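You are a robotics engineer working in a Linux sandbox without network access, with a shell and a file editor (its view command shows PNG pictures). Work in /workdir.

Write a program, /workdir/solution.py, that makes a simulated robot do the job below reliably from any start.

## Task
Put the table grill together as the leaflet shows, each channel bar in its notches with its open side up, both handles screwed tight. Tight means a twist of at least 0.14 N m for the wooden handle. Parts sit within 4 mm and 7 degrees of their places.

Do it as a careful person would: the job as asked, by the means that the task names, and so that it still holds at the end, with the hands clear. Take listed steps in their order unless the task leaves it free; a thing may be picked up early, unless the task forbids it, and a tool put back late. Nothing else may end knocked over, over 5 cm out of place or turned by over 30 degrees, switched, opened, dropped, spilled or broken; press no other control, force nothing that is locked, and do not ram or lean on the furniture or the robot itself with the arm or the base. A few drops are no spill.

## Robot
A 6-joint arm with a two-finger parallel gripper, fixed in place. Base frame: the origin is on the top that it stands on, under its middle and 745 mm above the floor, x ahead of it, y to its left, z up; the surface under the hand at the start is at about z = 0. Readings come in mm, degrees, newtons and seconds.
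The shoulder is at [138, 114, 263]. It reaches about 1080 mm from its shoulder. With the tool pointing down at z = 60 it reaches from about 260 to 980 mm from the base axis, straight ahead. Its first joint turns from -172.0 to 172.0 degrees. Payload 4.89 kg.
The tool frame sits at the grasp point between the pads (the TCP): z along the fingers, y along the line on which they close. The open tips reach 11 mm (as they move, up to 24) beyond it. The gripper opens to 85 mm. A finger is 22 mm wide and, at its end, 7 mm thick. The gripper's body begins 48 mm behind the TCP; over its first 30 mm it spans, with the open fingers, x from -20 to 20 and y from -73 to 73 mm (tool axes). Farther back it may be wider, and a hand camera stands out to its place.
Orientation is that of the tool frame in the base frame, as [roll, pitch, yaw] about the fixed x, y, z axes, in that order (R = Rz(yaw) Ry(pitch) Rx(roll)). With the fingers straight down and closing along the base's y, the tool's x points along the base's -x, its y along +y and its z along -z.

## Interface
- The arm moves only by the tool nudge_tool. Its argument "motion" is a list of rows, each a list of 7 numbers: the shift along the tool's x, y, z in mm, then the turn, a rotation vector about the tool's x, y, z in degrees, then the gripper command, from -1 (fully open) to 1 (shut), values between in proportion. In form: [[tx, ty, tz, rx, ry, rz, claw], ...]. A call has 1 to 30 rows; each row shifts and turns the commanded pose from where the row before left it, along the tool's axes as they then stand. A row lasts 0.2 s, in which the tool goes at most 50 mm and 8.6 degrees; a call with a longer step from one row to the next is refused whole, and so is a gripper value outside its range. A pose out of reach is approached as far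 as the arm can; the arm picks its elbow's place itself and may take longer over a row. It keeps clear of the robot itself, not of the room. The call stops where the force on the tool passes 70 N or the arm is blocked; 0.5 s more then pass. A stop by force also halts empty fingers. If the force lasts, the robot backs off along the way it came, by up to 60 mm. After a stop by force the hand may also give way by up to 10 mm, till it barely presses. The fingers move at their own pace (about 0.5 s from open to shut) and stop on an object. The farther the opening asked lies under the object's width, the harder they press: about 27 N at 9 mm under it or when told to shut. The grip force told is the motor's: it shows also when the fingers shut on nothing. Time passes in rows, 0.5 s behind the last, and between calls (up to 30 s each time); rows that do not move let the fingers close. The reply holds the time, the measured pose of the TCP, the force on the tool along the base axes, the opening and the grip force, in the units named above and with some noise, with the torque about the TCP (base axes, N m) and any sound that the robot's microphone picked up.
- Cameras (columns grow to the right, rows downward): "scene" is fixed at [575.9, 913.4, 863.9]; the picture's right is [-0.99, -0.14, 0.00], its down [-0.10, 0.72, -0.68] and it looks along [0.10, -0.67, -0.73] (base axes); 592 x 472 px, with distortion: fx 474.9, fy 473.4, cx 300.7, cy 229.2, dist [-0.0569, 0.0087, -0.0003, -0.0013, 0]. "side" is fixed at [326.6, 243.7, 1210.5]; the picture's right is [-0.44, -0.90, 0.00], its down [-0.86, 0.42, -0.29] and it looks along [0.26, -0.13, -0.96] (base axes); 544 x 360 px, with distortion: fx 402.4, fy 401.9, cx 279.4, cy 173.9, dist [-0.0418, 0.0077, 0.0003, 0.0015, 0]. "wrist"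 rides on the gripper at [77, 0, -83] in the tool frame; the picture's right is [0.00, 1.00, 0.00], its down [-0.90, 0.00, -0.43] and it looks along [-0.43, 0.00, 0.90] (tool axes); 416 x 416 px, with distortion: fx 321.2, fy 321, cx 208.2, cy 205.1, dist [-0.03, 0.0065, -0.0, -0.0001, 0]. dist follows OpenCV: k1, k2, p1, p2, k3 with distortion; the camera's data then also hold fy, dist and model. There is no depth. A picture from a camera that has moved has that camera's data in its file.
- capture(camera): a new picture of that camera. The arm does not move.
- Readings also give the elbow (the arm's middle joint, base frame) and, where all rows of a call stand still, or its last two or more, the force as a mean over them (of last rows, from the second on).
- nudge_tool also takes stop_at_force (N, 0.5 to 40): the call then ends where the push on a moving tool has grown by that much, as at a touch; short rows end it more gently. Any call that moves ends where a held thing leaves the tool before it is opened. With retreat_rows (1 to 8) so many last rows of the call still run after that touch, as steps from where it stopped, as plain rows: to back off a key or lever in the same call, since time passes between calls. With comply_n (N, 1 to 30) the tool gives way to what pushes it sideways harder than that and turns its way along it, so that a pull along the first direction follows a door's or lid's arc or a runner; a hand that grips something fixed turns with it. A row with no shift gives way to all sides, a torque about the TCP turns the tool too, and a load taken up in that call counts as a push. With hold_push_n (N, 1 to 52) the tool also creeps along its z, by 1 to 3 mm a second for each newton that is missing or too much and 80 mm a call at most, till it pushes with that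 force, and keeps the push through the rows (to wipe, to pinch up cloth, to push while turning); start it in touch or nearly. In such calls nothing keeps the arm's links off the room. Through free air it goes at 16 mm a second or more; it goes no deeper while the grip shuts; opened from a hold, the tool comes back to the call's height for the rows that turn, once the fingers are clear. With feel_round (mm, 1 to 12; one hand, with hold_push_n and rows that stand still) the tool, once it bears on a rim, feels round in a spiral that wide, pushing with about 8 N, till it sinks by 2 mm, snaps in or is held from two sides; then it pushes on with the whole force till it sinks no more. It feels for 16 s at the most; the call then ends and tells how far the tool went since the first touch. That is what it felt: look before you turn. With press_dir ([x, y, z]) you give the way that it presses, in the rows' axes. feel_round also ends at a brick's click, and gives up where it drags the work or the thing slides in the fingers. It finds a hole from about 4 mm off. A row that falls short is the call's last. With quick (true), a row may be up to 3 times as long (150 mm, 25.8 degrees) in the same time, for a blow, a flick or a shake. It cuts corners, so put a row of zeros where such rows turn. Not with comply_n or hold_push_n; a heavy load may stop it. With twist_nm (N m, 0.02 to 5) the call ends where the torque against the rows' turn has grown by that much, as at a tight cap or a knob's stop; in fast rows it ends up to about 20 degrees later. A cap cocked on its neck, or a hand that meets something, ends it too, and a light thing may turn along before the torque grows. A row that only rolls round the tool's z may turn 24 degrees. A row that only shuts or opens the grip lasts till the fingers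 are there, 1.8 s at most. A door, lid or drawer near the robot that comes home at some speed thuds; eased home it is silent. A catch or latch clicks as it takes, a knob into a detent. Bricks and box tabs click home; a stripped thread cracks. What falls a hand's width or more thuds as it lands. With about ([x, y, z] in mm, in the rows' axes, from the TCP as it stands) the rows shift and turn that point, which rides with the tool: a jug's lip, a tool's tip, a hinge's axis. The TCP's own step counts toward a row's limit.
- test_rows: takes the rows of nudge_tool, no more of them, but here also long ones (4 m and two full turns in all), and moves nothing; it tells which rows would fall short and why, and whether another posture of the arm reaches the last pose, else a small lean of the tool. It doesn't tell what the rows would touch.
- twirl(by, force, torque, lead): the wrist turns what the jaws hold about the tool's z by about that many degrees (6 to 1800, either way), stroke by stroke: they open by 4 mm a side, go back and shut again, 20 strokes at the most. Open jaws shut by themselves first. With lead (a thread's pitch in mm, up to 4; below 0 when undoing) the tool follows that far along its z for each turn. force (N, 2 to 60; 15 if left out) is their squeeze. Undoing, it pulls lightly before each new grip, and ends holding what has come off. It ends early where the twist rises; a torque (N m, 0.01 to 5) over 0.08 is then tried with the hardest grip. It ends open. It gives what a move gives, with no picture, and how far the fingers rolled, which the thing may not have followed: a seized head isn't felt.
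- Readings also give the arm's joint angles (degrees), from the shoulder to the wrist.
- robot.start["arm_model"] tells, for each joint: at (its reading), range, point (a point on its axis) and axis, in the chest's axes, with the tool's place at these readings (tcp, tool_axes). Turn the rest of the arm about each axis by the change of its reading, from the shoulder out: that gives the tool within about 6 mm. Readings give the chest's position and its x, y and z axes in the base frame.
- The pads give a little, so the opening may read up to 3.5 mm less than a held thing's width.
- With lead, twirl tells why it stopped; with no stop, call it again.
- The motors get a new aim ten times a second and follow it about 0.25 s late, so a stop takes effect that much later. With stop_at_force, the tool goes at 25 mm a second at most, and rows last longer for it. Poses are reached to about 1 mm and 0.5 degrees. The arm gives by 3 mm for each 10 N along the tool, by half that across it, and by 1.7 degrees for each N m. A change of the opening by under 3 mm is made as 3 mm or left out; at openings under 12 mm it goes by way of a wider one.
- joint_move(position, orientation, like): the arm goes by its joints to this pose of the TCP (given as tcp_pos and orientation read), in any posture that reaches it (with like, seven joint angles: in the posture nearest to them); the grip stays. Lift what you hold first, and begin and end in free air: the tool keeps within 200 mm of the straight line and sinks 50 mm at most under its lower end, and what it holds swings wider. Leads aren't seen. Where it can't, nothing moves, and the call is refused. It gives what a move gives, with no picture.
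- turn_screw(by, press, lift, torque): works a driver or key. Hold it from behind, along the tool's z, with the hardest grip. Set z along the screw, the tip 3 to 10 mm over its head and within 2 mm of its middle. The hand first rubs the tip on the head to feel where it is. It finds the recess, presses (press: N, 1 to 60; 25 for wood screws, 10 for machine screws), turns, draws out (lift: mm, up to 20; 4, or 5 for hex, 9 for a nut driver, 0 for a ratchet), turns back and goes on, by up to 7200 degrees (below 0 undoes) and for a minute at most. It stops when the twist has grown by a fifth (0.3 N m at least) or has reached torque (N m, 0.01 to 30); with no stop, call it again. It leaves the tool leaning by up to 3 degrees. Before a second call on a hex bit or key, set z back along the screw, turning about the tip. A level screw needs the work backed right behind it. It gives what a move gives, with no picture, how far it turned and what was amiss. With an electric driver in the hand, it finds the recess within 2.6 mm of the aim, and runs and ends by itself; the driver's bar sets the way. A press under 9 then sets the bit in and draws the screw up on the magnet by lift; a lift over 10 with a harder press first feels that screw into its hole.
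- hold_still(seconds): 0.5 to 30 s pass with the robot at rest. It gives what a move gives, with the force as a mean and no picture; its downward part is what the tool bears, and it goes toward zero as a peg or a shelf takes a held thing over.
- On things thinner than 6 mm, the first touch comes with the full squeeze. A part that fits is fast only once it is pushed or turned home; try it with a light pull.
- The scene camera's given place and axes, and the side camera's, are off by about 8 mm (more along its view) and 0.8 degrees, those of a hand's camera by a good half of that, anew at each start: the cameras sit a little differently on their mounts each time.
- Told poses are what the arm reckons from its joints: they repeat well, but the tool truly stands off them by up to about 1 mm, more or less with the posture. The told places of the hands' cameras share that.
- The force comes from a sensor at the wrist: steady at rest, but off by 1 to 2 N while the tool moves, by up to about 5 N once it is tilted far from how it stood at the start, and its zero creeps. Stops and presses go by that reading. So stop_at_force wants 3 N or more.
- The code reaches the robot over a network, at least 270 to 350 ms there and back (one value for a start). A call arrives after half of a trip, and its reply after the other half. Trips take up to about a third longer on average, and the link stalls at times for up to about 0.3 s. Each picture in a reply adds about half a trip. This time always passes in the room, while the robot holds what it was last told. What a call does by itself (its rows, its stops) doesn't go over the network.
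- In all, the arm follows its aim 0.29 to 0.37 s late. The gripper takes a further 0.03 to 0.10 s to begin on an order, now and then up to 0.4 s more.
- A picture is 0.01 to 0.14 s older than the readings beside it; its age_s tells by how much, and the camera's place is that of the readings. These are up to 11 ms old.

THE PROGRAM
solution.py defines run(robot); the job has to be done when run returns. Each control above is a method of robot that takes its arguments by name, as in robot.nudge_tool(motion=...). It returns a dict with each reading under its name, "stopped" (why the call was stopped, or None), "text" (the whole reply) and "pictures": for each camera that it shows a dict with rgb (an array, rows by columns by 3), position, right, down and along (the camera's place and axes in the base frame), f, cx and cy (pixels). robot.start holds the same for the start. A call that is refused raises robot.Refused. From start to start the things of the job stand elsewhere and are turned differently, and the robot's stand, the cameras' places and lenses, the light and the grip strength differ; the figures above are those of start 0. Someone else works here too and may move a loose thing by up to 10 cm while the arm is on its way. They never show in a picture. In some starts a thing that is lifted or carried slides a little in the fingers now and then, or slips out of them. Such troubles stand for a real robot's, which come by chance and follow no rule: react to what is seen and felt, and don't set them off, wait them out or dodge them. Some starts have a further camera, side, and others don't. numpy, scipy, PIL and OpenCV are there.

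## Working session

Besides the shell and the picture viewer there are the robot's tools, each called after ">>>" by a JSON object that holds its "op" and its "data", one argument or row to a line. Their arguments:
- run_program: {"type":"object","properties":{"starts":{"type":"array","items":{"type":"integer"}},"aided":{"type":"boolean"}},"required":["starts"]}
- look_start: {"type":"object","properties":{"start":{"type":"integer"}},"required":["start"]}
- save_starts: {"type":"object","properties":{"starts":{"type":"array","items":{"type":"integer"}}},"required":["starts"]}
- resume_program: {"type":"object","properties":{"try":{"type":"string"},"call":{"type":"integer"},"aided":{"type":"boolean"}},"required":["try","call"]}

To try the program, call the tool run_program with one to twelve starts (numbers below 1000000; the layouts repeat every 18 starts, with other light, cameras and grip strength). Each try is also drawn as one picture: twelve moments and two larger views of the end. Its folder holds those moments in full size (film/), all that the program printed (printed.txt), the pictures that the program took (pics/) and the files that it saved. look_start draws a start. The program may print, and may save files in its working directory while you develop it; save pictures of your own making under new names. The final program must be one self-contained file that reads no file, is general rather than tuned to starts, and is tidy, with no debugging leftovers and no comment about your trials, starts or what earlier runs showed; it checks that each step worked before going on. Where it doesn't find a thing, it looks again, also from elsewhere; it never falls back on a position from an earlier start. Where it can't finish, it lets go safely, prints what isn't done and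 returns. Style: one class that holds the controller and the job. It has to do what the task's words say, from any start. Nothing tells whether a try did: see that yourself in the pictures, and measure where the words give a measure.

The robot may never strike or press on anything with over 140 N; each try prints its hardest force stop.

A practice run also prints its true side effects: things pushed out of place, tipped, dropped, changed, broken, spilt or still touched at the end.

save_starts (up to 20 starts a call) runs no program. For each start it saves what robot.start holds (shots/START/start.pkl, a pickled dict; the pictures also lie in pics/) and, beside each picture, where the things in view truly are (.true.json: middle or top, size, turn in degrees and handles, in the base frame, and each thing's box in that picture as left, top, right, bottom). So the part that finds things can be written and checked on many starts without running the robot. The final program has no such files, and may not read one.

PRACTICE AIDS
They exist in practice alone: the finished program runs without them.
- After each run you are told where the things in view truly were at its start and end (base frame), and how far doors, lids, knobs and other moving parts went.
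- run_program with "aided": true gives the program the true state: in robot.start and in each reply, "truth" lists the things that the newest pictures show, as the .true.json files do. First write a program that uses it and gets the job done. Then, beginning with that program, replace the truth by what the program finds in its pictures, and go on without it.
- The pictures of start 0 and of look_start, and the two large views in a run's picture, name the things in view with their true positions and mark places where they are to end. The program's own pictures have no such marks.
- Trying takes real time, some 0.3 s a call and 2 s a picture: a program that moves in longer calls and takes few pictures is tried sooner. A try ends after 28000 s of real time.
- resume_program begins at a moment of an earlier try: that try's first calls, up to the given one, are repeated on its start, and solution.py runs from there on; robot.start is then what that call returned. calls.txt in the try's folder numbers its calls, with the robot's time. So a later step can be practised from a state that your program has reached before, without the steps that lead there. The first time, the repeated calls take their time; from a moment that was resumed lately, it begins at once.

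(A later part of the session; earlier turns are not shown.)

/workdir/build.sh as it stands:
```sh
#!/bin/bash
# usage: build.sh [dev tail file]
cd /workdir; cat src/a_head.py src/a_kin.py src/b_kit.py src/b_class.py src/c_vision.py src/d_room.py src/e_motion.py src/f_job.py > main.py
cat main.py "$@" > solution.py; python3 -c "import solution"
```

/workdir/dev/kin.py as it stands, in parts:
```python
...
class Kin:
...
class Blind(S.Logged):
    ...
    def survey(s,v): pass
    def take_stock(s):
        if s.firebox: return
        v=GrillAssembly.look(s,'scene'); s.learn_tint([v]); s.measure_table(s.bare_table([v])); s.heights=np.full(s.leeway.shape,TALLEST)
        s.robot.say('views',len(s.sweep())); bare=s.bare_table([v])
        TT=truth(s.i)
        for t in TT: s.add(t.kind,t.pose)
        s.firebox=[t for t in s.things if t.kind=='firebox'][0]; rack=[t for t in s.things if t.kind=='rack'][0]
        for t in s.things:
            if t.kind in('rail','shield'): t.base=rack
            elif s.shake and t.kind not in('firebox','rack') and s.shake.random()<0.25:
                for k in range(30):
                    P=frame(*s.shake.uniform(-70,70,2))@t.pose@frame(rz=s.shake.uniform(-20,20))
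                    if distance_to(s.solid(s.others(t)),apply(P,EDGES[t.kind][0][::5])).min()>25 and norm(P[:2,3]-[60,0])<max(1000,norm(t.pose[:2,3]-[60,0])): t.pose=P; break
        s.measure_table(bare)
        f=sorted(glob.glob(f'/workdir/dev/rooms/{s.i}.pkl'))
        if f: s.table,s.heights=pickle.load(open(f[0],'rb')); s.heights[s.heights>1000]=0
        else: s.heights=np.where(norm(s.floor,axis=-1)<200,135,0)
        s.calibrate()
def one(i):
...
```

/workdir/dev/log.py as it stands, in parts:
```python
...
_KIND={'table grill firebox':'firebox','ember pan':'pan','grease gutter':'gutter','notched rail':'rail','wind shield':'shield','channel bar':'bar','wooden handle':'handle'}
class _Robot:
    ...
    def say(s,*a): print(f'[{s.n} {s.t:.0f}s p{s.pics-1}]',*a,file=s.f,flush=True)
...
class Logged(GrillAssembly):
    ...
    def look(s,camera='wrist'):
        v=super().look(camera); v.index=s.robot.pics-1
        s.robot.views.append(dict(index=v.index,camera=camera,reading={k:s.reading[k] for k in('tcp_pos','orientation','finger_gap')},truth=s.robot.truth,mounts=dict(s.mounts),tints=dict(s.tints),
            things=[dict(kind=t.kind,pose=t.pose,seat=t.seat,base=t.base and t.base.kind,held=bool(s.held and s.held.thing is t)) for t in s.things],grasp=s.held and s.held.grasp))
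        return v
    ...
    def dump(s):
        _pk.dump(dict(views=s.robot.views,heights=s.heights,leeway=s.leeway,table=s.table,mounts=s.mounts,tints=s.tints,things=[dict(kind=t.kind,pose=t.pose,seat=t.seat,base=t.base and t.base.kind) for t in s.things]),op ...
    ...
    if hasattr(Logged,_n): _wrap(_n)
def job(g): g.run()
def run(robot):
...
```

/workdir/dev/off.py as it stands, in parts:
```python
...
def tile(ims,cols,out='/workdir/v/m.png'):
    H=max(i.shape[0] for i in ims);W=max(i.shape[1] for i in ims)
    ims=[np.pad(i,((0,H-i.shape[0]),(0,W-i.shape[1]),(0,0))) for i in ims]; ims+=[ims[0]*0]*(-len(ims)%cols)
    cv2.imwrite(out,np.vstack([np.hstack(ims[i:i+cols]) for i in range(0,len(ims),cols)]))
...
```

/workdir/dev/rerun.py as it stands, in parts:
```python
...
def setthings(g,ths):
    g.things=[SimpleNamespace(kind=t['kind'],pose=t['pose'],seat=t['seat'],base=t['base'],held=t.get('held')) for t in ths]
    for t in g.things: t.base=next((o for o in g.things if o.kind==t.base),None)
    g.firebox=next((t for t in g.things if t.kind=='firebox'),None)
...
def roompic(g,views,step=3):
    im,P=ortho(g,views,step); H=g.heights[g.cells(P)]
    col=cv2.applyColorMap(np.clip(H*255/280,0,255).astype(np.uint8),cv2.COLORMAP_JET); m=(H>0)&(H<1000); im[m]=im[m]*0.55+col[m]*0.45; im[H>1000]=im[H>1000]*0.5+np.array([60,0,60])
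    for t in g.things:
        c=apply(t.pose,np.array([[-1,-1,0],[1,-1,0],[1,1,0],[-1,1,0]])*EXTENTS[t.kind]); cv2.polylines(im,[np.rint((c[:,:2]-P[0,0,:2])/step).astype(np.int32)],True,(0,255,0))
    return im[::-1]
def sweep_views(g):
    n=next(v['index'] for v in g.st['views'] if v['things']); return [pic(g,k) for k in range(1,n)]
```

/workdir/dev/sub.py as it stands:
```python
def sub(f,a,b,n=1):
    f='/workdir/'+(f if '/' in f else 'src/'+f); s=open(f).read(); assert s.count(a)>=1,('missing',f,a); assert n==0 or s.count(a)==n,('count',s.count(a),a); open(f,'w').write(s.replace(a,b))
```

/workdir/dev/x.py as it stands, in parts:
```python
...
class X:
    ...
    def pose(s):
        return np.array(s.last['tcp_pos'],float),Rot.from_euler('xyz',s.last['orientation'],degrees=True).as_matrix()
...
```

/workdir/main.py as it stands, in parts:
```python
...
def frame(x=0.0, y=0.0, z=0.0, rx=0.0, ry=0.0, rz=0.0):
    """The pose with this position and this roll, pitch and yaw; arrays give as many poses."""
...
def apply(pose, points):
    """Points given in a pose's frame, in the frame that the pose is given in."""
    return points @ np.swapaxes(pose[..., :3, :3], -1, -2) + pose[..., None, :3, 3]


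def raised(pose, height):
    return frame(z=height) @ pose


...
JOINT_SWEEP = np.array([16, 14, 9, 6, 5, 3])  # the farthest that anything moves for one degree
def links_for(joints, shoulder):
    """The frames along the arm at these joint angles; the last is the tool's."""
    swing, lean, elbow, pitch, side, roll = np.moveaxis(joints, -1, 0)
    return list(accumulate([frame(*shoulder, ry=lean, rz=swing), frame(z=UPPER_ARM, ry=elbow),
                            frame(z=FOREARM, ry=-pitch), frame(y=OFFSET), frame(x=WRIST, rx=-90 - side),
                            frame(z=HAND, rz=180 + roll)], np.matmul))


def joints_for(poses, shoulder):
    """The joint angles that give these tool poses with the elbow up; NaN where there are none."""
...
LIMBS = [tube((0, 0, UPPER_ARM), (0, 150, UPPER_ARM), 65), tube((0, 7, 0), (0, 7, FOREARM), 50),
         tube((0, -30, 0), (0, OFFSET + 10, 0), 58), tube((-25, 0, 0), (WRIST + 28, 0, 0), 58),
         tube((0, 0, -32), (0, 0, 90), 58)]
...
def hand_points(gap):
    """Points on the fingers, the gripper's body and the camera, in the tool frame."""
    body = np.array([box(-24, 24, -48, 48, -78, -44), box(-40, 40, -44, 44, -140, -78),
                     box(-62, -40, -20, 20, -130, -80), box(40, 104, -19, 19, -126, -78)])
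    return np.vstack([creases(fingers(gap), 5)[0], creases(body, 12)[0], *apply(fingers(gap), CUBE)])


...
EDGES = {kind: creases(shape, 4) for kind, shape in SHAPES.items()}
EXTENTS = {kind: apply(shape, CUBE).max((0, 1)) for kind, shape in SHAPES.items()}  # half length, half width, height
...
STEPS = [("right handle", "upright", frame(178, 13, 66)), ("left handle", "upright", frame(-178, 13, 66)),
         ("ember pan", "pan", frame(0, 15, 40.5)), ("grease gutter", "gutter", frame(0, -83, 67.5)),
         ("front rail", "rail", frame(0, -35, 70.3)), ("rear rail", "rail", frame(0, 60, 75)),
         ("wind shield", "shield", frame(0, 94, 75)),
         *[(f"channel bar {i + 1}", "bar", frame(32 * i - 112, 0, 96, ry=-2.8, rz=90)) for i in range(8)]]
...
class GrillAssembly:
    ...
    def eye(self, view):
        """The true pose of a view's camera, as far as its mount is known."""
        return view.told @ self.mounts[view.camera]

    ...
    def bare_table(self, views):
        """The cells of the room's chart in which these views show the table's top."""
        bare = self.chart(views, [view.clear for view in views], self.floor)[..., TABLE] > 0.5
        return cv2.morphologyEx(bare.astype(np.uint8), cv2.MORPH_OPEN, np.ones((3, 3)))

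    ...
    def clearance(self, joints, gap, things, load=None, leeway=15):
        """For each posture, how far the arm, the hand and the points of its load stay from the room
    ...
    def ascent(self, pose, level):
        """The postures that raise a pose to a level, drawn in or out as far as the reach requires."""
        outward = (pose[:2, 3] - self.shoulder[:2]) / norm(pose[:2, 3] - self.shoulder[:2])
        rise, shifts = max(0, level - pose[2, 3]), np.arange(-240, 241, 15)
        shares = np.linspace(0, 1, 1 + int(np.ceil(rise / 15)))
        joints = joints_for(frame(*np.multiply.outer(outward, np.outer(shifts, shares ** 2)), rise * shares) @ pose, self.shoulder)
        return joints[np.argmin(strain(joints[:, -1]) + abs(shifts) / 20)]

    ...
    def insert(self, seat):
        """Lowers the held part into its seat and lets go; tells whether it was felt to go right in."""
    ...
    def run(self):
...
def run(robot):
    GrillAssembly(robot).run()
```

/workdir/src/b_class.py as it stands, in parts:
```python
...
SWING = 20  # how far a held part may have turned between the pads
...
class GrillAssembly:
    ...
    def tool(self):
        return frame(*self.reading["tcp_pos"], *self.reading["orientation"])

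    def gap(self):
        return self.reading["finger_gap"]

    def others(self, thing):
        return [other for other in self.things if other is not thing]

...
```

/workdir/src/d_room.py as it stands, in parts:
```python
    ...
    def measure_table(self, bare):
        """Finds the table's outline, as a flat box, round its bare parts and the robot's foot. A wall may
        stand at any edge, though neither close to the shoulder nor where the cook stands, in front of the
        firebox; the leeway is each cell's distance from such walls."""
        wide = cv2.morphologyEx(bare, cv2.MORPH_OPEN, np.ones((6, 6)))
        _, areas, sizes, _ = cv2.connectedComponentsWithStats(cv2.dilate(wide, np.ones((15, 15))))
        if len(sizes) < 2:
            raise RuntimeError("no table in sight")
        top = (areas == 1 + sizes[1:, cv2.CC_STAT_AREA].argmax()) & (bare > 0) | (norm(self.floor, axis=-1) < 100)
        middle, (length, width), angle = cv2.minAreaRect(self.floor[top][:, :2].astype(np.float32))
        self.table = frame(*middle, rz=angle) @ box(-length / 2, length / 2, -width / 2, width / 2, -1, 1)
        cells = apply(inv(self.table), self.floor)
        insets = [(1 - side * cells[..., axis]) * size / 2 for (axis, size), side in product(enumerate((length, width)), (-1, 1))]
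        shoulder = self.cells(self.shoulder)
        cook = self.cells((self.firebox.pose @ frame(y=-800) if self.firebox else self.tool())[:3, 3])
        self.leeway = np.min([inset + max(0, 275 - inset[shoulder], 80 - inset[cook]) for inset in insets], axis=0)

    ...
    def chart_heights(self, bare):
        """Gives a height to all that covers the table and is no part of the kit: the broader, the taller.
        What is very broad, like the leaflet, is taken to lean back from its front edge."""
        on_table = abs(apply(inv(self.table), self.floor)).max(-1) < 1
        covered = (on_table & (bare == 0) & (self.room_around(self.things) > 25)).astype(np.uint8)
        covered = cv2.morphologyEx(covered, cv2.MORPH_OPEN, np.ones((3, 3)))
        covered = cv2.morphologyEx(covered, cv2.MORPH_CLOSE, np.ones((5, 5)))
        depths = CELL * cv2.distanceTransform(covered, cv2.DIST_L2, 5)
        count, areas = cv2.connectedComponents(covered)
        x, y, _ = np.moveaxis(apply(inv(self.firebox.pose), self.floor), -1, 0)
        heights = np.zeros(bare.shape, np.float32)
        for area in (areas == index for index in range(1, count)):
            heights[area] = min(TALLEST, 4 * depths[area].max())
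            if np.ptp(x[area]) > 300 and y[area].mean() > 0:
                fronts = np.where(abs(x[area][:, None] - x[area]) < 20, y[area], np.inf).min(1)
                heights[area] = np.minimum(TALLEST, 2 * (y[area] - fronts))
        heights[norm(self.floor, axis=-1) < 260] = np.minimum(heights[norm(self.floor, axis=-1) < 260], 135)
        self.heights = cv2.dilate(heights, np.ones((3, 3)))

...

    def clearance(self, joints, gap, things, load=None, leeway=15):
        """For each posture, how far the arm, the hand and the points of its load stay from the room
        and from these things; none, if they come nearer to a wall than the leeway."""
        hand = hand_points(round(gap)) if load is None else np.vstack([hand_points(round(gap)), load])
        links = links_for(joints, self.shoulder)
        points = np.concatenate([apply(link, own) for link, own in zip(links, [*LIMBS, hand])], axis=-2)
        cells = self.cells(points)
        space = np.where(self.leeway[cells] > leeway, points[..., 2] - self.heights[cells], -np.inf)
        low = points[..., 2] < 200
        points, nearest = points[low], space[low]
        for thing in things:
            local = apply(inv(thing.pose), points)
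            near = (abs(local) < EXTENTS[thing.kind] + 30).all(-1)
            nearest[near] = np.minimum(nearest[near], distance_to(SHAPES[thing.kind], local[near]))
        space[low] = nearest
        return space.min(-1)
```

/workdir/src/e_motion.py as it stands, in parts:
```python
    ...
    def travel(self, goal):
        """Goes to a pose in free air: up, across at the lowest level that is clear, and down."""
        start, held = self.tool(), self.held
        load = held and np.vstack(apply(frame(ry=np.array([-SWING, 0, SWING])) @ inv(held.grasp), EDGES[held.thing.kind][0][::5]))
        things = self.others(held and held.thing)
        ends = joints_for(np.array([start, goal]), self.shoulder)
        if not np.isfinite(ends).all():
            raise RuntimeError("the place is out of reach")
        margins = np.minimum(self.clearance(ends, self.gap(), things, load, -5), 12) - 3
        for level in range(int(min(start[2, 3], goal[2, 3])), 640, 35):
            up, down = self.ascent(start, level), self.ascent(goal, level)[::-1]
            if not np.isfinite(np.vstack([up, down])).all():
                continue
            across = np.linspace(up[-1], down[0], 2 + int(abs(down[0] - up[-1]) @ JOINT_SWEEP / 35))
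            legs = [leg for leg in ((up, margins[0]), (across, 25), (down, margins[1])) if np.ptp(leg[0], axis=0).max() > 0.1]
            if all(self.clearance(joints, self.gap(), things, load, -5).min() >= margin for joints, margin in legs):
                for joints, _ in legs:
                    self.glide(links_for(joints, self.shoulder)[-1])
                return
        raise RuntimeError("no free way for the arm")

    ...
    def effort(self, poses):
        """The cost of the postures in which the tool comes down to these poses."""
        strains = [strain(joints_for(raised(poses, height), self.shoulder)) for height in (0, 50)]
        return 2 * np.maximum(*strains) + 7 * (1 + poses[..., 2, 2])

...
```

```bash
cd /workdir && cat > /tmp/d1.py <<'E'
import sys; sys.path.insert(0,'/workdir/dev')
from kin import *
class D(Blind):
    def travel(s,goal):
        try: return super().travel(goal)
        except RuntimeError:
            start,held=s.tool(),s.held
            load = held and np.vstack(apply(frame(ry=np.array([-SWING, 0, SWING])) @ inv(held.grasp), EDGES[held.thing.kind][0][::5]))
            things=s.others(held and held.thing)
            ends = joints_for(np.array([start, goal]), s.shoulder)
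            print(ends, s.clearance(ends,s.gap(),things,load,-5))
            for level in range(int(min(start[2, 3], goal[2, 3])), 640, 70):
                up, down = s.ascent(start, level), s.ascent(goal, level)[::-1]
                across = np.linspace(up[-1], down[0], 2 + int(abs(down[0] - up[-1]) @ JOINT_SWEEP / 35))
                print(level,up[-1].round(),[s.clearance(j,s.gap(),things,load,-5).min().round(1) for j in (up,across,down)],[s.clearance(j,s.gap(),things,load,-500).min().round(1) for j in (up,across,down)])
            print(s.table)
            sys.exit()
import os; os.chdir('/tmp')
g=D(S._Robot(Kin(1))); g.i=1; g.shake=None
S.STEPS[:2]=[]
g.run()
E
OMP_NUM_THREADS=1 python3 /tmp/d1.py
```

```text
[[-105.3   24.8  143.   168.1  135.   -90.4]
 [ -45.4   30.3   94.9   90.2  120.2  -35.6]] [-inf 21.2]
95 [-105.   25.  143.  168.  135.  -90.] [np.float64(-inf), np.float64(-inf), np.float64(21.2)] [np.float64(-235.0), np.float64(-236.5), np.float64(21.2)]
165 [-105.   10.  142.  152.  135.  -90.] [np.float64(-inf), np.float64(-inf), np.float64(21.2)] [np.float64(-235.0), np.float64(-166.3), np.float64(21.2)]
235 [-105.   -1.  138.  136.  135.  -90.] [np.float64(-inf), np.float64(-inf), np.float64(21.2)] [np.float64(-235.0), np.float64(-95.7), np.float64(21.2)]
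305 [-105.  -10.  132.  122.  135.  -90.] [np.float64(-inf), np.float64(-inf), np.float64(21.2)] [np.float64(-235.0), np.float64(-25.3), np.float64(21.2)]
375 [-105.  -15.  124.  109.  135.  -90.] [np.float64(-inf), np.float64(-inf), np.float64(21.2)] [np.float64(-235.0), np.float64(44.9), np.float64(21.2)]
445 [-105.  -17.  115.   98.  135.  -90.] [np.float64(-inf), np.float64(-inf), np.float64(21.2)] [np.float64(-235.0), np.float64(115.0), np.float64(21.2)]
515 [-105.  -18.  105.   88.  135.  -90.] [np.float64(-inf), np.float64(-inf), np.float64(21.2)] [np.float64(-235.0), np.float64(185.0), np.float64(21.2)]
585 [-105.  -17.   94.   78.  135.  -90.] [np.float64(-inf), np.float64(-inf), np.float64(21.2)] [np.float64(-235.0), np.float64(255.0), np.float64(21.2)]
[[   0.  -640.     0.   400. ]
 [ 445.     0.     0.  -345.1]
 [   0.     0.     1.     0. ]
 [   0.     0.     0.     1. ]]
```

```bash
cd /workdir && cat > /tmp/e5.py <<'E'
import sys; sys.path.insert(0,'/workdir/dev')
from sub import sub
sub('d_room.py','''    def clearance(self, joints, gap, things, load=None, leeway=15):
        """For each posture, how far the arm, the hand and the points of its load stay from the room
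        and from these things; none, if they come nearer to a wall than the leeway."""
        hand = hand_points(round(gap)) if load is None else np.vstack([hand_points(round(gap)), load])
        links = links_for(joints, self.shoulder)
        points = np.concatenate([apply(link, own) for link, own in zip(links, [*LIMBS, hand])], axis=-2)
        cells = self.cells(points)''','''    def body(self, joints, gap, load=None):
        """For each posture, points on the arm, the hand and its load."""
        hand = hand_points(round(gap)) if load is None else np.vstack([hand_points(round(gap)), load])
        links = links_for(joints, self.shoulder)
        return np.concatenate([apply(link, own) for link, own in zip(links, [*LIMBS, hand])], axis=-2)

    def clearance(self, joints, gap, things, load=None, leeway=15):
        """For each posture, how far the arm, the hand and the points of its load stay from the room
        and from these things; none, if they come nearer to a wall than the leeway."""
        points = self.body(joints, gap, load)
        cells = self.cells(points)''')
sub('e_motion.py','''        margins = np.minimum(self.clearance(ends, self.gap(), things, load, -5), 12) - 3
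''','''        leeway = min(-5, self.leeway[self.cells(self.body(ends, self.gap(), load))].min() - 15)
        clearance = partial(self.clearance, gap=self.gap(), things=things, load=load, leeway=leeway)
        margins = np.minimum(clearance(ends), 12) - 3
''')
sub('e_motion.py','''if all(self.clearance(joints, self.gap(), things, load, -5).min() >= margin for joints, margin in legs):''','''if all(clearance(joints).min() >= margin for joints, margin in legs):''')
sub('dev/kin.py',"""        s.measure_table(bare)
        f=sorted(glob.glob(f'/workdir/dev/rooms/{s.i}.pkl'))
        if f: s.table,s.heights=pickle.load(open(f[0],'rb')); s.heights[s.heights>1000]=0
        else: s.heights=np.where(norm(s.floor,axis=-1)<200,135,0)
""","""        f=sorted(glob.glob(f'/workdir/runs/01[78]_start{s.i}/state.pkl'))
        if f: st=pickle.load(open(f[-1],'rb')); s.heights=st['heights']; s.heights[s.heights>1000]=0; bare=(abs(apply(inv(st['table']),s.floor)).max(-1)<1).astype(np.uint8)
        else: s.heights=np.where(norm(s.floor,axis=-1)<200,135,0)
        s.measure_table(bare)
""")
E
python3 /tmp/e5.py && ./build.sh dev/log.py && cat > /tmp/d2.py <<'E'
import sys; sys.path.insert(0,'/workdir/dev')
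from kin import *
from collections import Counter
class D(Blind):
    def tightness(s,pose,gap,things):
        r=super().tightness(pose,gap,things)
        if np.isinf(r) and len(things)<len(s.things):
            j=joints_for(raised(pose,np.r_[0:20:4, 20:51:5]),s.shoulder); P=s.body(j,gap)
            s.c[('wall' if s.leeway[s.cells(P)].min()<15 else '', 'table' if P[...,2].min()<0.3 else '',round(np.degrees(np.arccos(-pose[2,2]))/5)*5)]+=1
            if sum(s.c.values())>1500: print(s.c); sys.exit()
        return r
import os; os.chdir('/tmp')
for i in (0,):
  g=D(S._Robot(Kin(i))); g.i=i; g.shake=None; g.c=Counter()
  g.run()
E
OMP_NUM_THREADS=1 timeout 300 python3 /tmp/d2.py
```

```text
Counter({('', 'table', 90): 508, ('', 'table', 100): 304, ('', 'table', 110): 262, ('wall', 'table', 90): 132, ('', 'table', 120): 103, ('wall', 'table', 100): 84, ('wall', 'table', 110): 58, ('', 'table', 130): 37, ('wall', 'table', 120): 10, ('wall', 'table', 130): 3})
```

```bash
cd /workdir && cat > /tmp/e6.py <<'E'
import sys; sys.path.insert(0,'/workdir/dev')
from sub import sub
sub('e_motion.py','''        return 2 * np.maximum(*strains) + 7 * (1 + poses[..., 2, 2])''','''        return np.where(poses[..., 2, 2] < -0.2, 2 * np.maximum(*strains) + 7 * (1 + poses[..., 2, 2]), np.inf)''')
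E
python3 /tmp/e6.py && ./build.sh dev/log.py && time OMP_NUM_THREADS=1 python3 dev/kin.py 0-35
```

```text
0 sim 1154 calls 540 cpu 7 downs 4 
1 sim 1110 calls 524 cpu 10 downs 3 
2 sim 1076 calls 508 cpu 13 downs 2 
3 sim 1070 calls 503 cpu 7 downs 2 
4 sim 1099 calls 527 cpu 6 downs 3 
5 sim 1071 calls 499 cpu 7 downs 2 
6 sim 1090 calls 517 cpu 18 downs 3 
7 sim 1122 calls 538 cpu 8 downs 4 channel bar 1: no free way for the arm | the grill is put together
8 sim 804 calls 357 cpu 124 downs 12 not done: grease gutter, front rail, rear rail, wind shield,
9 sim 1098 calls 508 cpu 6 downs 2 
10 sim 1154 calls 547 cpu 7 downs 4 
11 sim 1107 calls 522 cpu 7 downs 3 
12 sim 1103 calls 518 cpu 6 downs 3 
13 sim 1055 calls 502 cpu 6 downs 2 
14 sim 1115 calls 522 cpu 6 downs 3 
15 sim 1126 calls 534 cpu 9 downs 3 
16 sim 1089 calls 510 cpu 14 downs 2 
17 sim 1113 calls 525 cpu 17 downs 3 
18 sim 1179 calls 546 cpu 7 downs 4 
19 sim 1107 calls 524 cpu 8 downs 3 
20 sim 1079 calls 506 cpu 12 downs 2 
21 sim 1087 calls 506 cpu 6 downs 2 
22 sim 1109 calls 527 cpu 6 downs 3 
23 sim 1063 calls 498 cpu 8 downs 2 
24 sim 1090 calls 517 cpu 16 downs 3 
25 sim 144 calls 98 cpu 8 downs 0 right handle: there is no way to grip the handle | not done: right handle, left handle, ember pan, grease gutte
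26 sim 806 calls 358 cpu 123 downs 12 not done: grease gutter, front rail, rear rail, wind shield,
27 sim 1073 calls 506 cpu 7 downs 2 
28 sim 1139 calls 545 cpu 7 downs 4 
29 sim 1104 calls 519 cpu 7 downs 3 
30 sim 1082 calls 513 cpu 6 downs 3 
31 sim 1060 calls 501 cpu 6 downs 2 
32 sim 1114 calls 522 cpu 6 downs 3 
33 sim 1137 calls 533 cpu 9 downs 3 
34 sim 1132 calls 524 cpu 14 downs 3 
35 sim 1111 calls 522 cpu 16 downs 3 
real	4m58.380s
user	9m4.244s
sys	0m1.245s
```

```bash
cd /workdir && for i in 8 25 7; do echo == $i; grep "plan\|!!\|FIND" v/kin/$i/log.txt | cut -c1-190 | awk -v i=$i '(i==8 && NR>12 && NR<26) || (i==25 && NR<9) || (i==7 && /!!/) {print}' ; done; grep -B6 '!! ' v/kin/7/log.txt | head -12 | cut -c1-190; python3 - <<'E'
import sys; sys.path.insert(0,'/workdir/dev')
from rerun import *
ims=[]
for r in ('018_start8','018_start7'):
    g=load(r); vs=sweep_views(g); g.things=[]; setthings(g,[v for v in g.st['views'] if len(v['things'])>10][0]['things']); ims.append(roompic(g,vs,2.5)); print(g.table)
tile(ims,2)
E
```

```text
== 8
[180 465s p35]   plan gutter 150 cost 0.0 x -8 z 30 tilt 20 mis [-0. -0. -0.] open 48 q [ 16.  20. 150. 159. 107. -55.] [ 32.  28. 126. 136.  99. -27.] 0.1s
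[193 500s p36] FIND gutter[340.  280.1   0. ]
[197 504s p37]   plan gutter 2 NONE 12.8s
[199 504s p37]   plan gutter 150 cost 0.0 x 0 z 27 tilt 0 mis [0. 0. 0.] open 48 q [ 25.  25. 141. 166.  90. -35.] [ 25.  25. 141. 166.  90. 145.] 0.1s
[211 538s p38] FIND gutter[340.  280.1   0. ]
[215 542s p39]   plan gutter 2 NONE 12.2s
[217 542s p39]   plan gutter 150 cost 0.0 x 0 z 27 tilt 0 mis [0. 0. 0.] open 48 q [ 25.  25. 141. 166.  90. 145.] [ 25.  25. 141. 166.  90. 145.] 0.1s
[229 570s p40] FIND gutter[340.  280.1   0. ]
[233 574s p41]   plan gutter 2 NONE 12.3s
[235 574s p41]   plan gutter 150 cost 0.0 x 0 z 27 tilt 0 mis [0. 0. 0.] open 48 q [ 25.  25. 141. 166.  90. 145.] [ 25.  25. 141. 166.  90. 145.] 0.1s
[247 603s p42] FIND gutter[340.  280.1   0. ]
[251 607s p43]   plan gutter 2 NONE 12.5s
[253 607s p43]   plan gutter 150 cost 0.0 x 0 z 27 tilt 0 mis [0. 0. 0.] open 48 q [ 25.  25. 141. 166.  90. 145.] [ 25.  25. 141. 166.  90. 145.] 0.1s
== 25
[47 64s p15] FIND handle[ 132.6 -132.9    0. ]
[51 73s p16]   plan handle 240 NONE 0.0s
[51 73s p16]   plan handle 240 NONE 0.6s
[51 73s p16] !! advance RuntimeError('there is no way to grip the handle')
[53 78s p16] FIND handle[ 132.6 -132.9    0. ]
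[56 80s p17]   plan handle 240 NONE 0.0s
[56 80s p17]   plan handle 240 NONE 0.6s
[56 80s p17] !! advance RuntimeError('there is no way to grip the handle')
== 7
[310 693s p58] !! insert RuntimeError('no free way for the arm')
[310 693s p58] !! advance RuntimeError('no free way for the arm')
[290 661s p54]    lowered shield [ 0.  0.  0. -0.  0.  0.]
[299 675s p56] ADVANCE bar
[299 675s p56] FIND bar[274. -75.   0.]
[304 680s p57]   plan bar 2 cost 0.2 x -28 z 36 tilt 20 mis [-0. -0. -0.] open 32 q [-59.  13. 153. 146.  88.   5.] [-61.  15. 124. 130. 105. -60.] 0.0s
[304 680s p57] PICK bar[274. -75.   0.]
[309 690s p58]    shut 17.0 0 [0, 0, 0]
[310 693s p58] !! insert RuntimeError('no free way for the arm')
[310 693s p58] !! advance RuntimeError('no free way for the arm')
[[ 457.5 -320.     0.   592.5]
 [ 457.5  320.     0.   112.6]
 [   0.     0.     1.     0. ]
 [   0.     0.     0.     1. ]]
[[   0.  -445.     0.   345.2]
 [ 645.     0.     0.  -495. ]
 [   0.     0.     1.     0. ]
 [   0.     0.     0.     1. ]]
```

View /workdir/v/m.png

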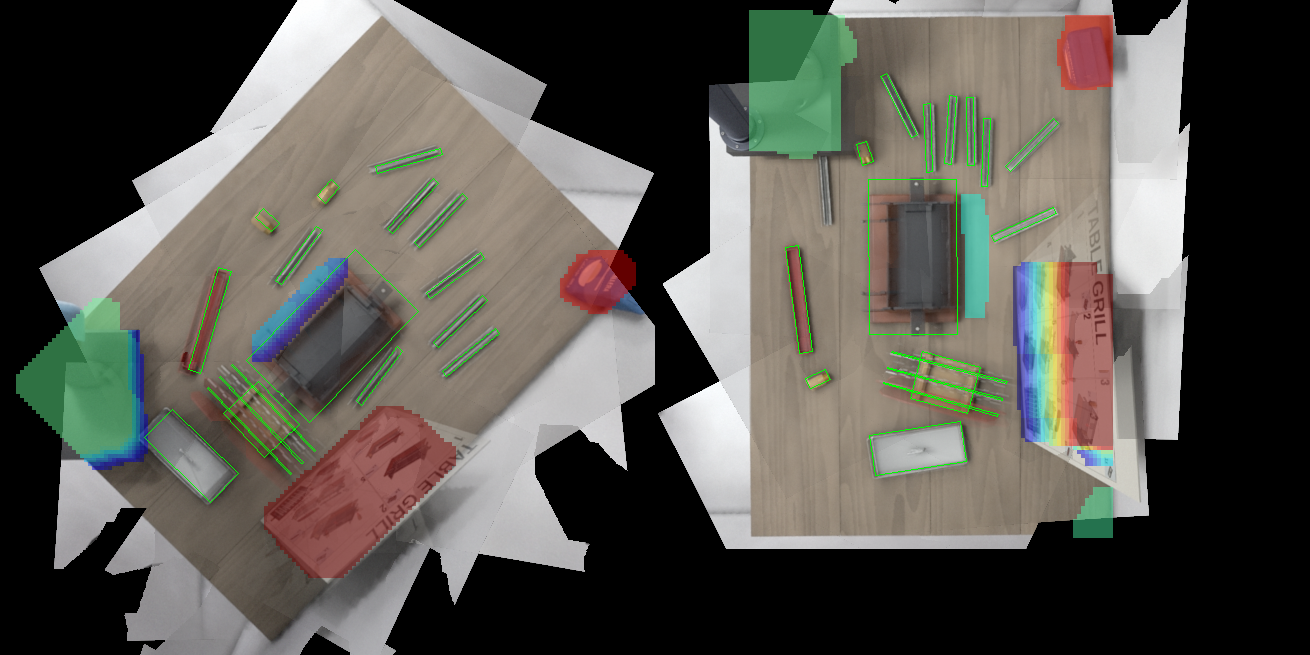

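```bash
cd /workdir && cat > /tmp/e7.py <<'E'
import sys; sys.path.insert(0,'/workdir/dev')
from sub import sub
sub('d_room.py','''        What is very broad, like the leaflet, is taken to lean back from its front edge."""''','''        What is very broad, like the leaflet, is taken to lean back from its front edge. What was free before
        stays free, as the growing grill hides more and more of the table."""''')
sub('d_room.py','''        heights = np.zeros(bare.shape, np.float32)
''','''        heights, foot = np.zeros(bare.shape, np.float32), norm(self.floor, axis=-1) < 260
''')
sub('d_room.py','''y[area].mean() > 0:''','''y[area].mean() > 0 and foot[area].mean() < 0.5:''')
sub('d_room.py','''        heights[norm(self.floor, axis=-1) < 260] = np.minimum(heights[norm(self.floor, axis=-1) < 260], 135)
        self.heights = cv2.dilate(heights, np.ones((3, 3)))''','''        heights[foot] = np.minimum(heights[foot], 135)
        self.heights = np.minimum(self.heights, cv2.dilate(heights, np.ones((3, 3))))''')
sub('dev/kin.py',"""        f=sorted(glob.glob(f'/workdir/runs/01[78]_start{s.i}/state.pkl'))
        if f: st=pickle.load(open(f[-1],'rb')); s.heights=st['heights']; s.heights[s.heights>1000]=0; bare=(abs(apply(inv(st['table']),s.floor)).max(-1)<1).astype(np.uint8)
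""","""        f=sorted(glob.glob(f'/workdir/dev/rooms/{s.i}.pkl'))
        if f: tb,s.heights=pickle.load(open(f[-1],'rb')); bare=(abs(apply(inv(tb),s.floor)).max(-1)<1).astype(np.uint8)
""")
E
python3 /tmp/e7.py && ./build.sh dev/log.py && cat > dev/mkrooms.py <<'E'
from rerun import *
ims=[]
for r in sys.argv[1:]:
    g=load(r); vs=sweep_views(g); g.things=[]; g.firebox=None; g.heights=np.full(g.floor.shape[:2],280); m=g.mounts['wrist']; g.mounts['wrist']=np.eye(4)
    g.survey(vs); g.mounts['wrist']=m; g.survey(vs)
    from collections import Counter
    print(r,dict(Counter(t.kind for t in g.things)))
    pickle.dump((g.table,g.heights),open(f'/workdir/dev/rooms/{g.i%18}.pkl','wb')); im=cv2.resize(roompic(g,vs,3),(480,480)); cv2.putText(im,str(g.i),(5,25),0,0.9,(0,255,0),2); ims.append(im)
tile(ims,4)
E
cd dev && time python3 mkrooms.py 017_start{0,1,2,3,9} 018_start{4,5,6,7,8,10,11,12,13}
```

```text
017_start0 {'firebox': 1, 'rack': 1, 'rail': 2, 'shield': 1, 'pan': 1, 'gutter': 1, 'bar': 8, 'handle': 2}
017_start1 {'firebox': 1, 'rack': 1, 'rail': 2, 'shield': 1, 'pan': 1, 'gutter': 1, 'bar': 8, 'handle': 2}
017_start2 {'firebox': 1, 'rack': 1, 'rail': 2, 'shield': 1, 'pan': 1, 'gutter': 1, 'bar': 8, 'handle': 2}
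017_start3 {'firebox': 1, 'rack': 1, 'rail': 2, 'shield': 1, 'pan': 1, 'gutter': 1, 'bar': 8, 'handle': 2}
017_start9 {'firebox': 1, 'rack': 1, 'rail': 2, 'shield': 1, 'pan': 1, 'gutter': 1, 'bar': 8, 'handle': 2}
018_start4 {'firebox': 1, 'rack': 1, 'rail': 2, 'shield': 1, 'pan': 1, 'gutter': 1, 'bar': 8, 'handle': 2}
018_start5 {'firebox': 1, 'rack': 1, 'rail': 2, 'shield': 1, 'pan': 1, 'gutter': 1, 'bar': 8, 'handle': 2}
018_start6 {'firebox': 1, 'rack': 1, 'rail': 2, 'shield': 1, 'pan': 1, 'gutter': 1, 'bar': 8, 'handle': 2}
018_start7 {'firebox': 1, 'rack': 1, 'rail': 2, 'shield': 1, 'pan': 1, 'gutter': 1, 'bar': 8, 'handle': 2}
018_start8 {'firebox': 1, 'rack': 1, 'rail': 2, 'shield': 1, 'pan': 1, 'gutter': 1, 'bar': 8, 'handle': 2}
018_start10 {'firebox': 1, 'rack': 1, 'rail': 2, 'shield': 1, 'pan': 1, 'gutter': 1, 'bar': 8, 'handle': 2}
018_start11 {'firebox': 1, 'rack': 1, 'rail': 2, 'shield': 1, 'pan': 1, 'gutter': 1, 'bar': 8, 'handle': 2}
018_start12 {'firebox': 1, 'rack': 1, 'rail': 2, 'shield': 1, 'pan': 1, 'gutter': 1, 'bar': 8, 'handle': 2}
018_start13 {'firebox': 1, 'rack': 1, 'rail': 2, 'shield': 1, 'pan': 1, 'gutter': 1, 'bar': 8, 'handle': 2}
real	4m14.513s
user	5m11.497s
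sys	0m1.892s
```

View /workdir/v/m.png

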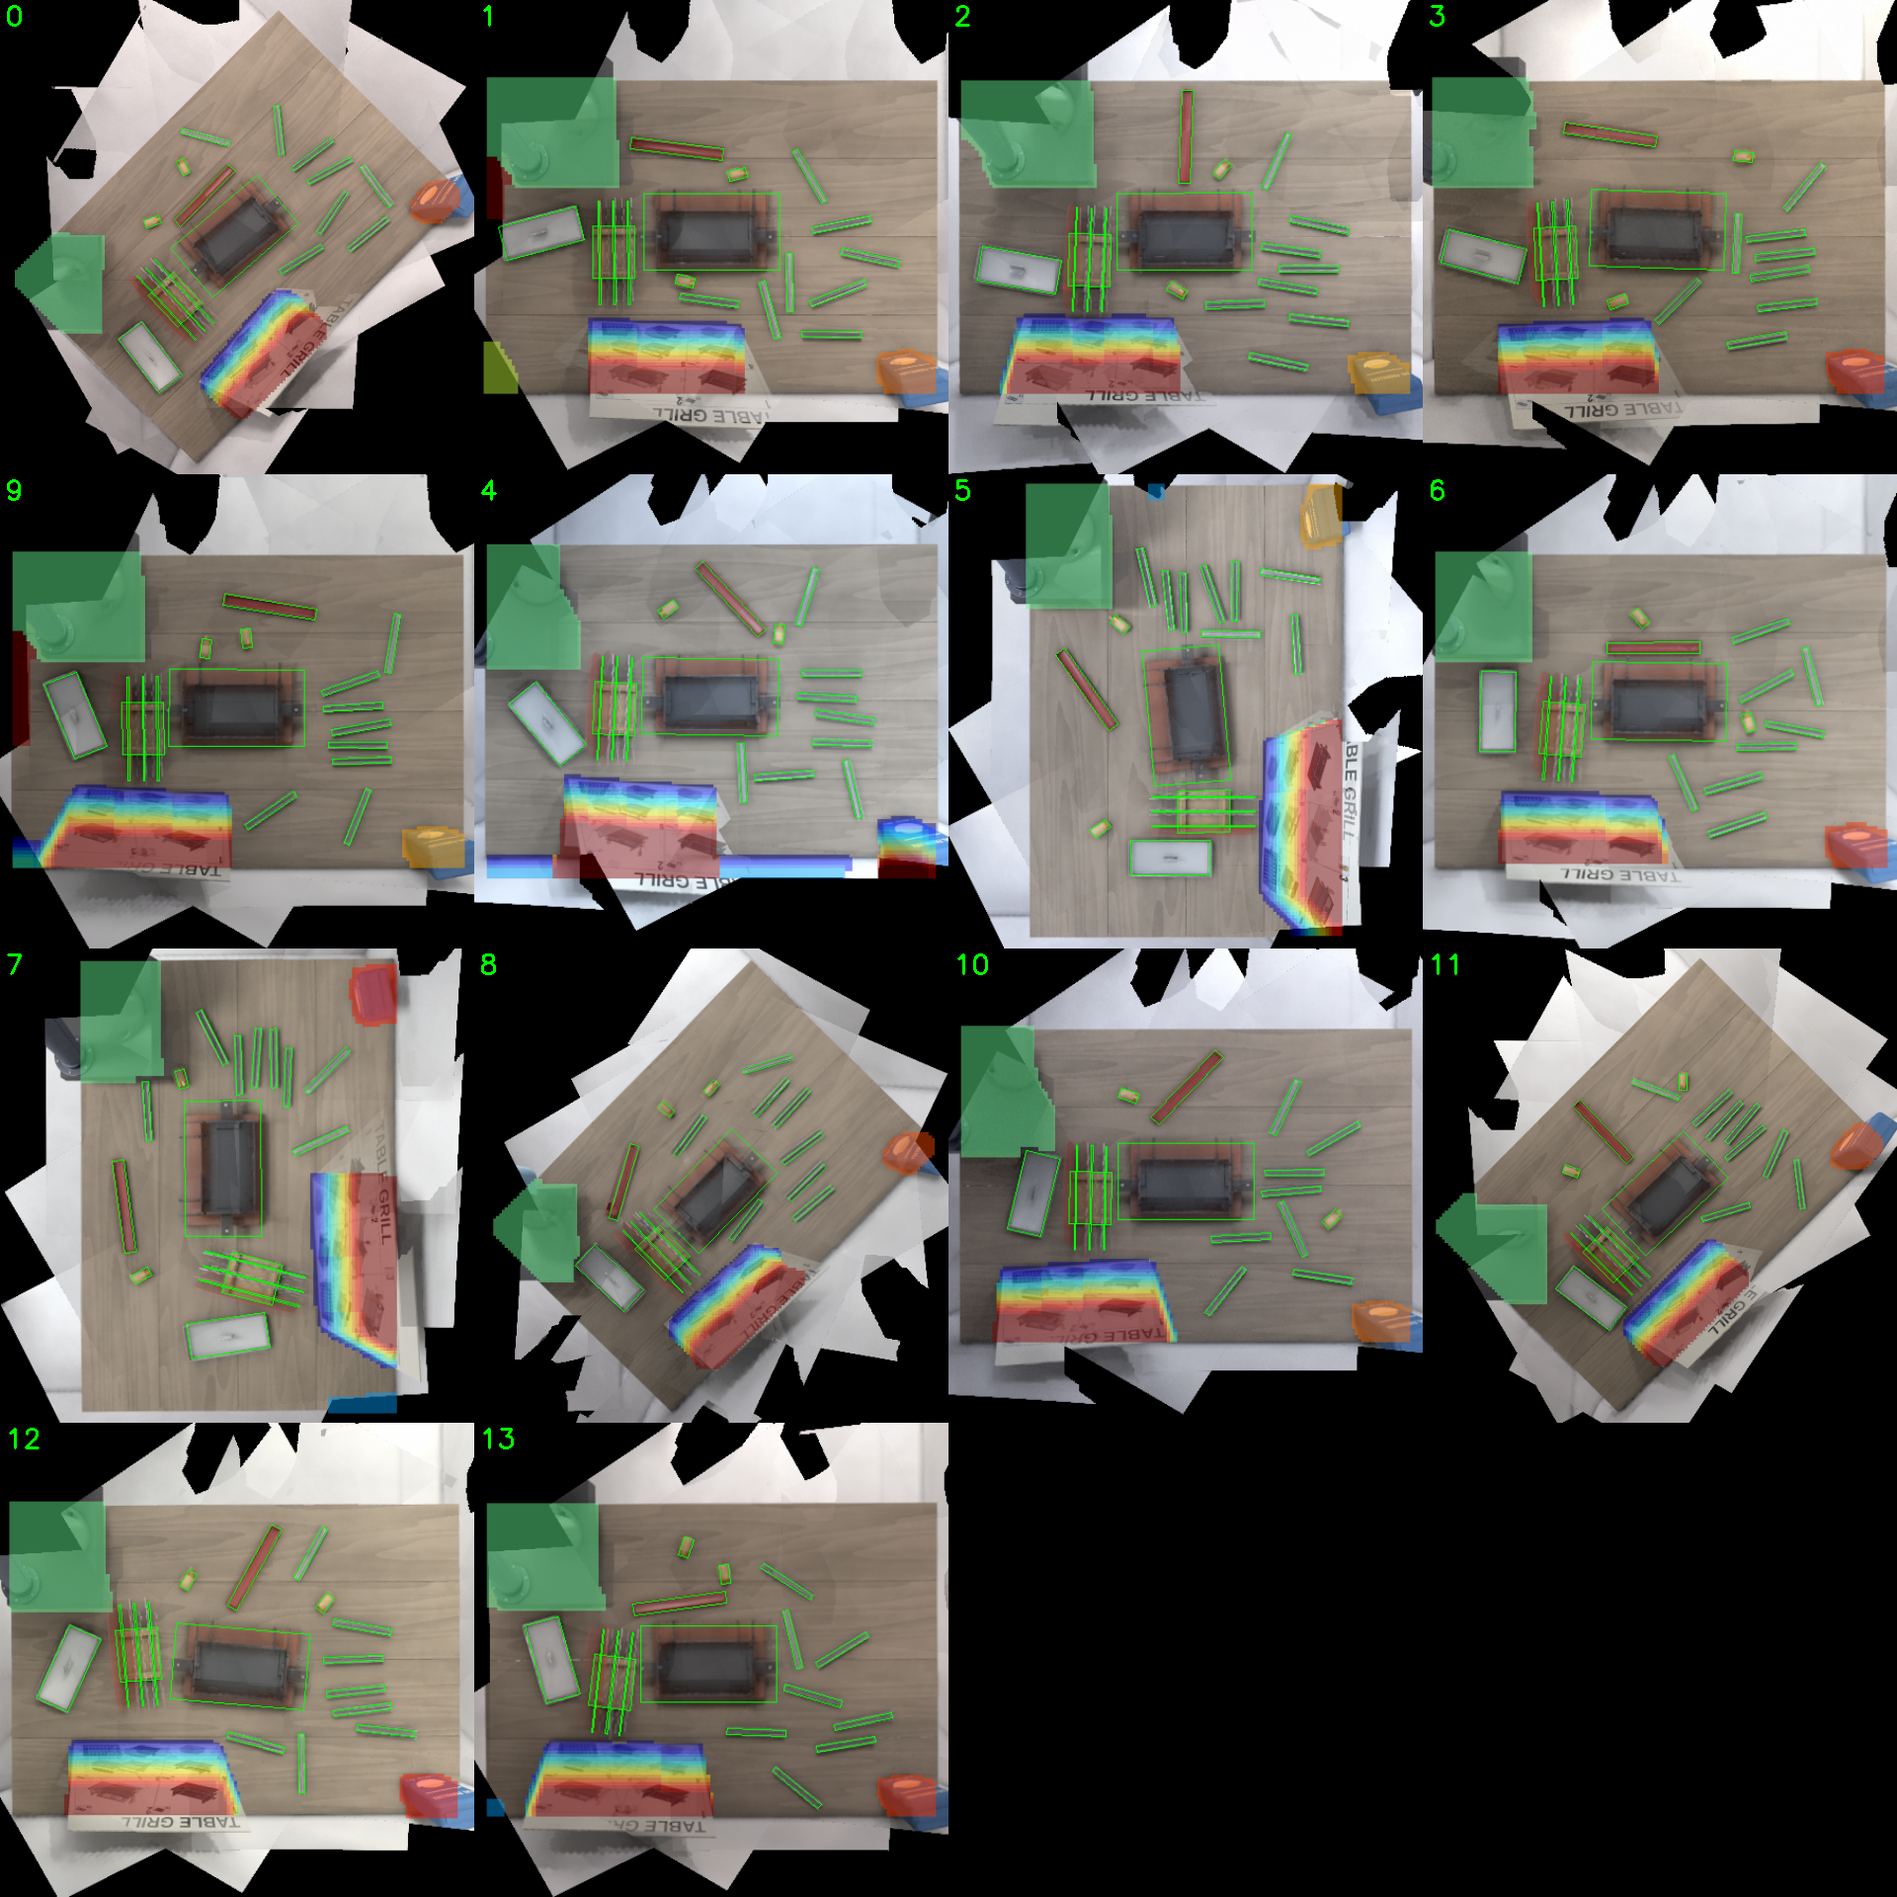

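```bash
cd /workdir/dev && cat > /tmp/d3.py <<'E'
import sys; sys.path.insert(0,'/workdir/dev')
from rerun import *
ims=[]
for r in ['018_start4','018_start8','018_start7']:
    g=load(r); vs=sweep_views(g); b=g.bare_table(vs); ims.append(cv2.resize(b[::-1]*255,None,fx=2,fy=2,interpolation=0)[...,None].repeat(3,2))
tile(ims,3)
E
python3 /tmp/d3.py
```

```text
(no output)
```

View /workdir/v/m.png

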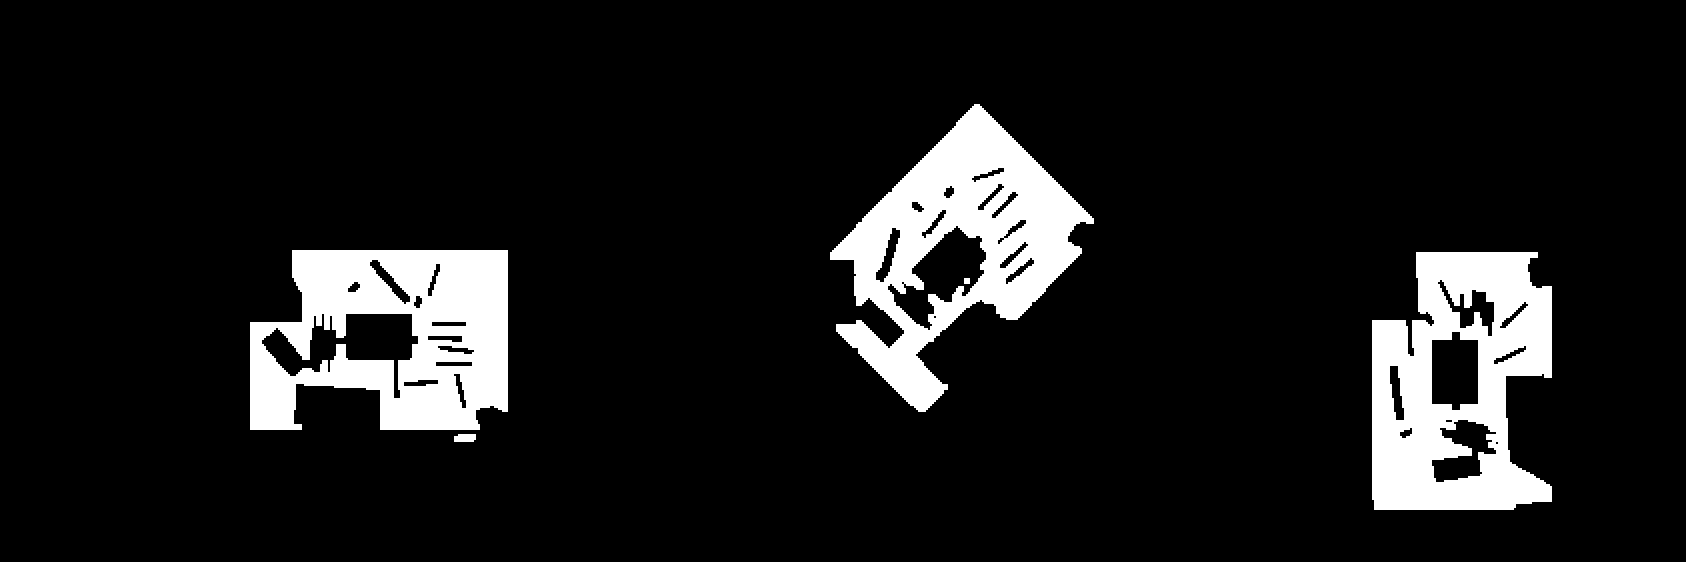

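```bash
cd /workdir && cat > /tmp/e8.py <<'E'
import sys; sys.path.insert(0,'/workdir/dev')
from sub import sub
sub('d_room.py','''.argmax()) & (bare > 0) |''','''.argmax()) & (wide > 0) |''')
sub('d_room.py','''norm(self.floor, axis=-1) < 260''','''norm(self.floor, axis=-1) < 340''')
sub('dev/log.py','''def job(g): g.run()''','''def verdict(g):
    if not g.robot.truth: return
    tr={}
    for t in [t for v in g.robot.views[-2:] for t in (v['truth']['things'] if isinstance(v['truth'],dict) else v['truth'])]: tr[t['name'],tuple(np.round(np.array(t['centre'])/3))]=t
    g.look('scene'); T=g.robot.truth; T=T['things'] if isinstance(T,dict) else T
    T=T+[t for t in tr.values() if not any(u['name']==t['name'] and norm(np.subtract(u['centre'],t['centre']))<5 for u in T)]
    fb=[t for t in T if t['name']=='table grill firebox'][0]; F=frame(*fb['centre'][:2],0,rz=fb['yaw']); bad=[]; worst=0
    for name,kind,seat in STEPS:
        c=[t for t in T if _KIND.get(t['name'])==('handle' if kind=='upright' else kind)]
        want=apply(seat,np.array([[0,0,EXTENTS[kind][2]/2]]))[0]
        if not c: bad.append(name+' unseen'); continue
        e,t=min([(apply(inv(F),np.array([t['centre']],float))[0]-want,t) for t in c],key=lambda x:norm(x[0]))
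        if norm(e)>3.5 or (kind!='upright' and t['tilt']>6): bad.append(f"{name} {e.round()} t{t['tilt']}")
        else: worst=max(worst,norm(e))
    print('VERDICT','OK' if not bad else bad[:4],len(bad),f'worst {worst:.1f}'); g.robot.say('VERDICT',bad,worst)
def job(g): g.run(); verdict(g)''')
E
python3 /tmp/e8.py && ./build.sh dev/log.py && python3 - <<'E'
import sys; sys.path.insert(0,'/workdir/dev')
import pickle
st=pickle.load(open('/workdir/runs/018_start4/state.pkl','rb')); t=st['views'][-1]['truth']; print(type(t)); print([x for x in (t['things'] if isinstance(t,dict) else t)][:2])
E
```

```text
<class 'list'>
[{'name': 'table grill firebox', 'centre': [549.0, -279.0, 51.0], 'size': [388.0, 220.0, 101.0], 'yaw': 180.0, 'tilt': 0, 'foot_top_z': [0.0, 101.0]}, {'name': 'ember pan', 'centre': [550.0, -295.0, 61.0], 'size': [230.0, 100.0, 42.0], 'yaw': 0.0, 'tilt': 0, 'foot_top_z': [40.0, 82.0]}]
```

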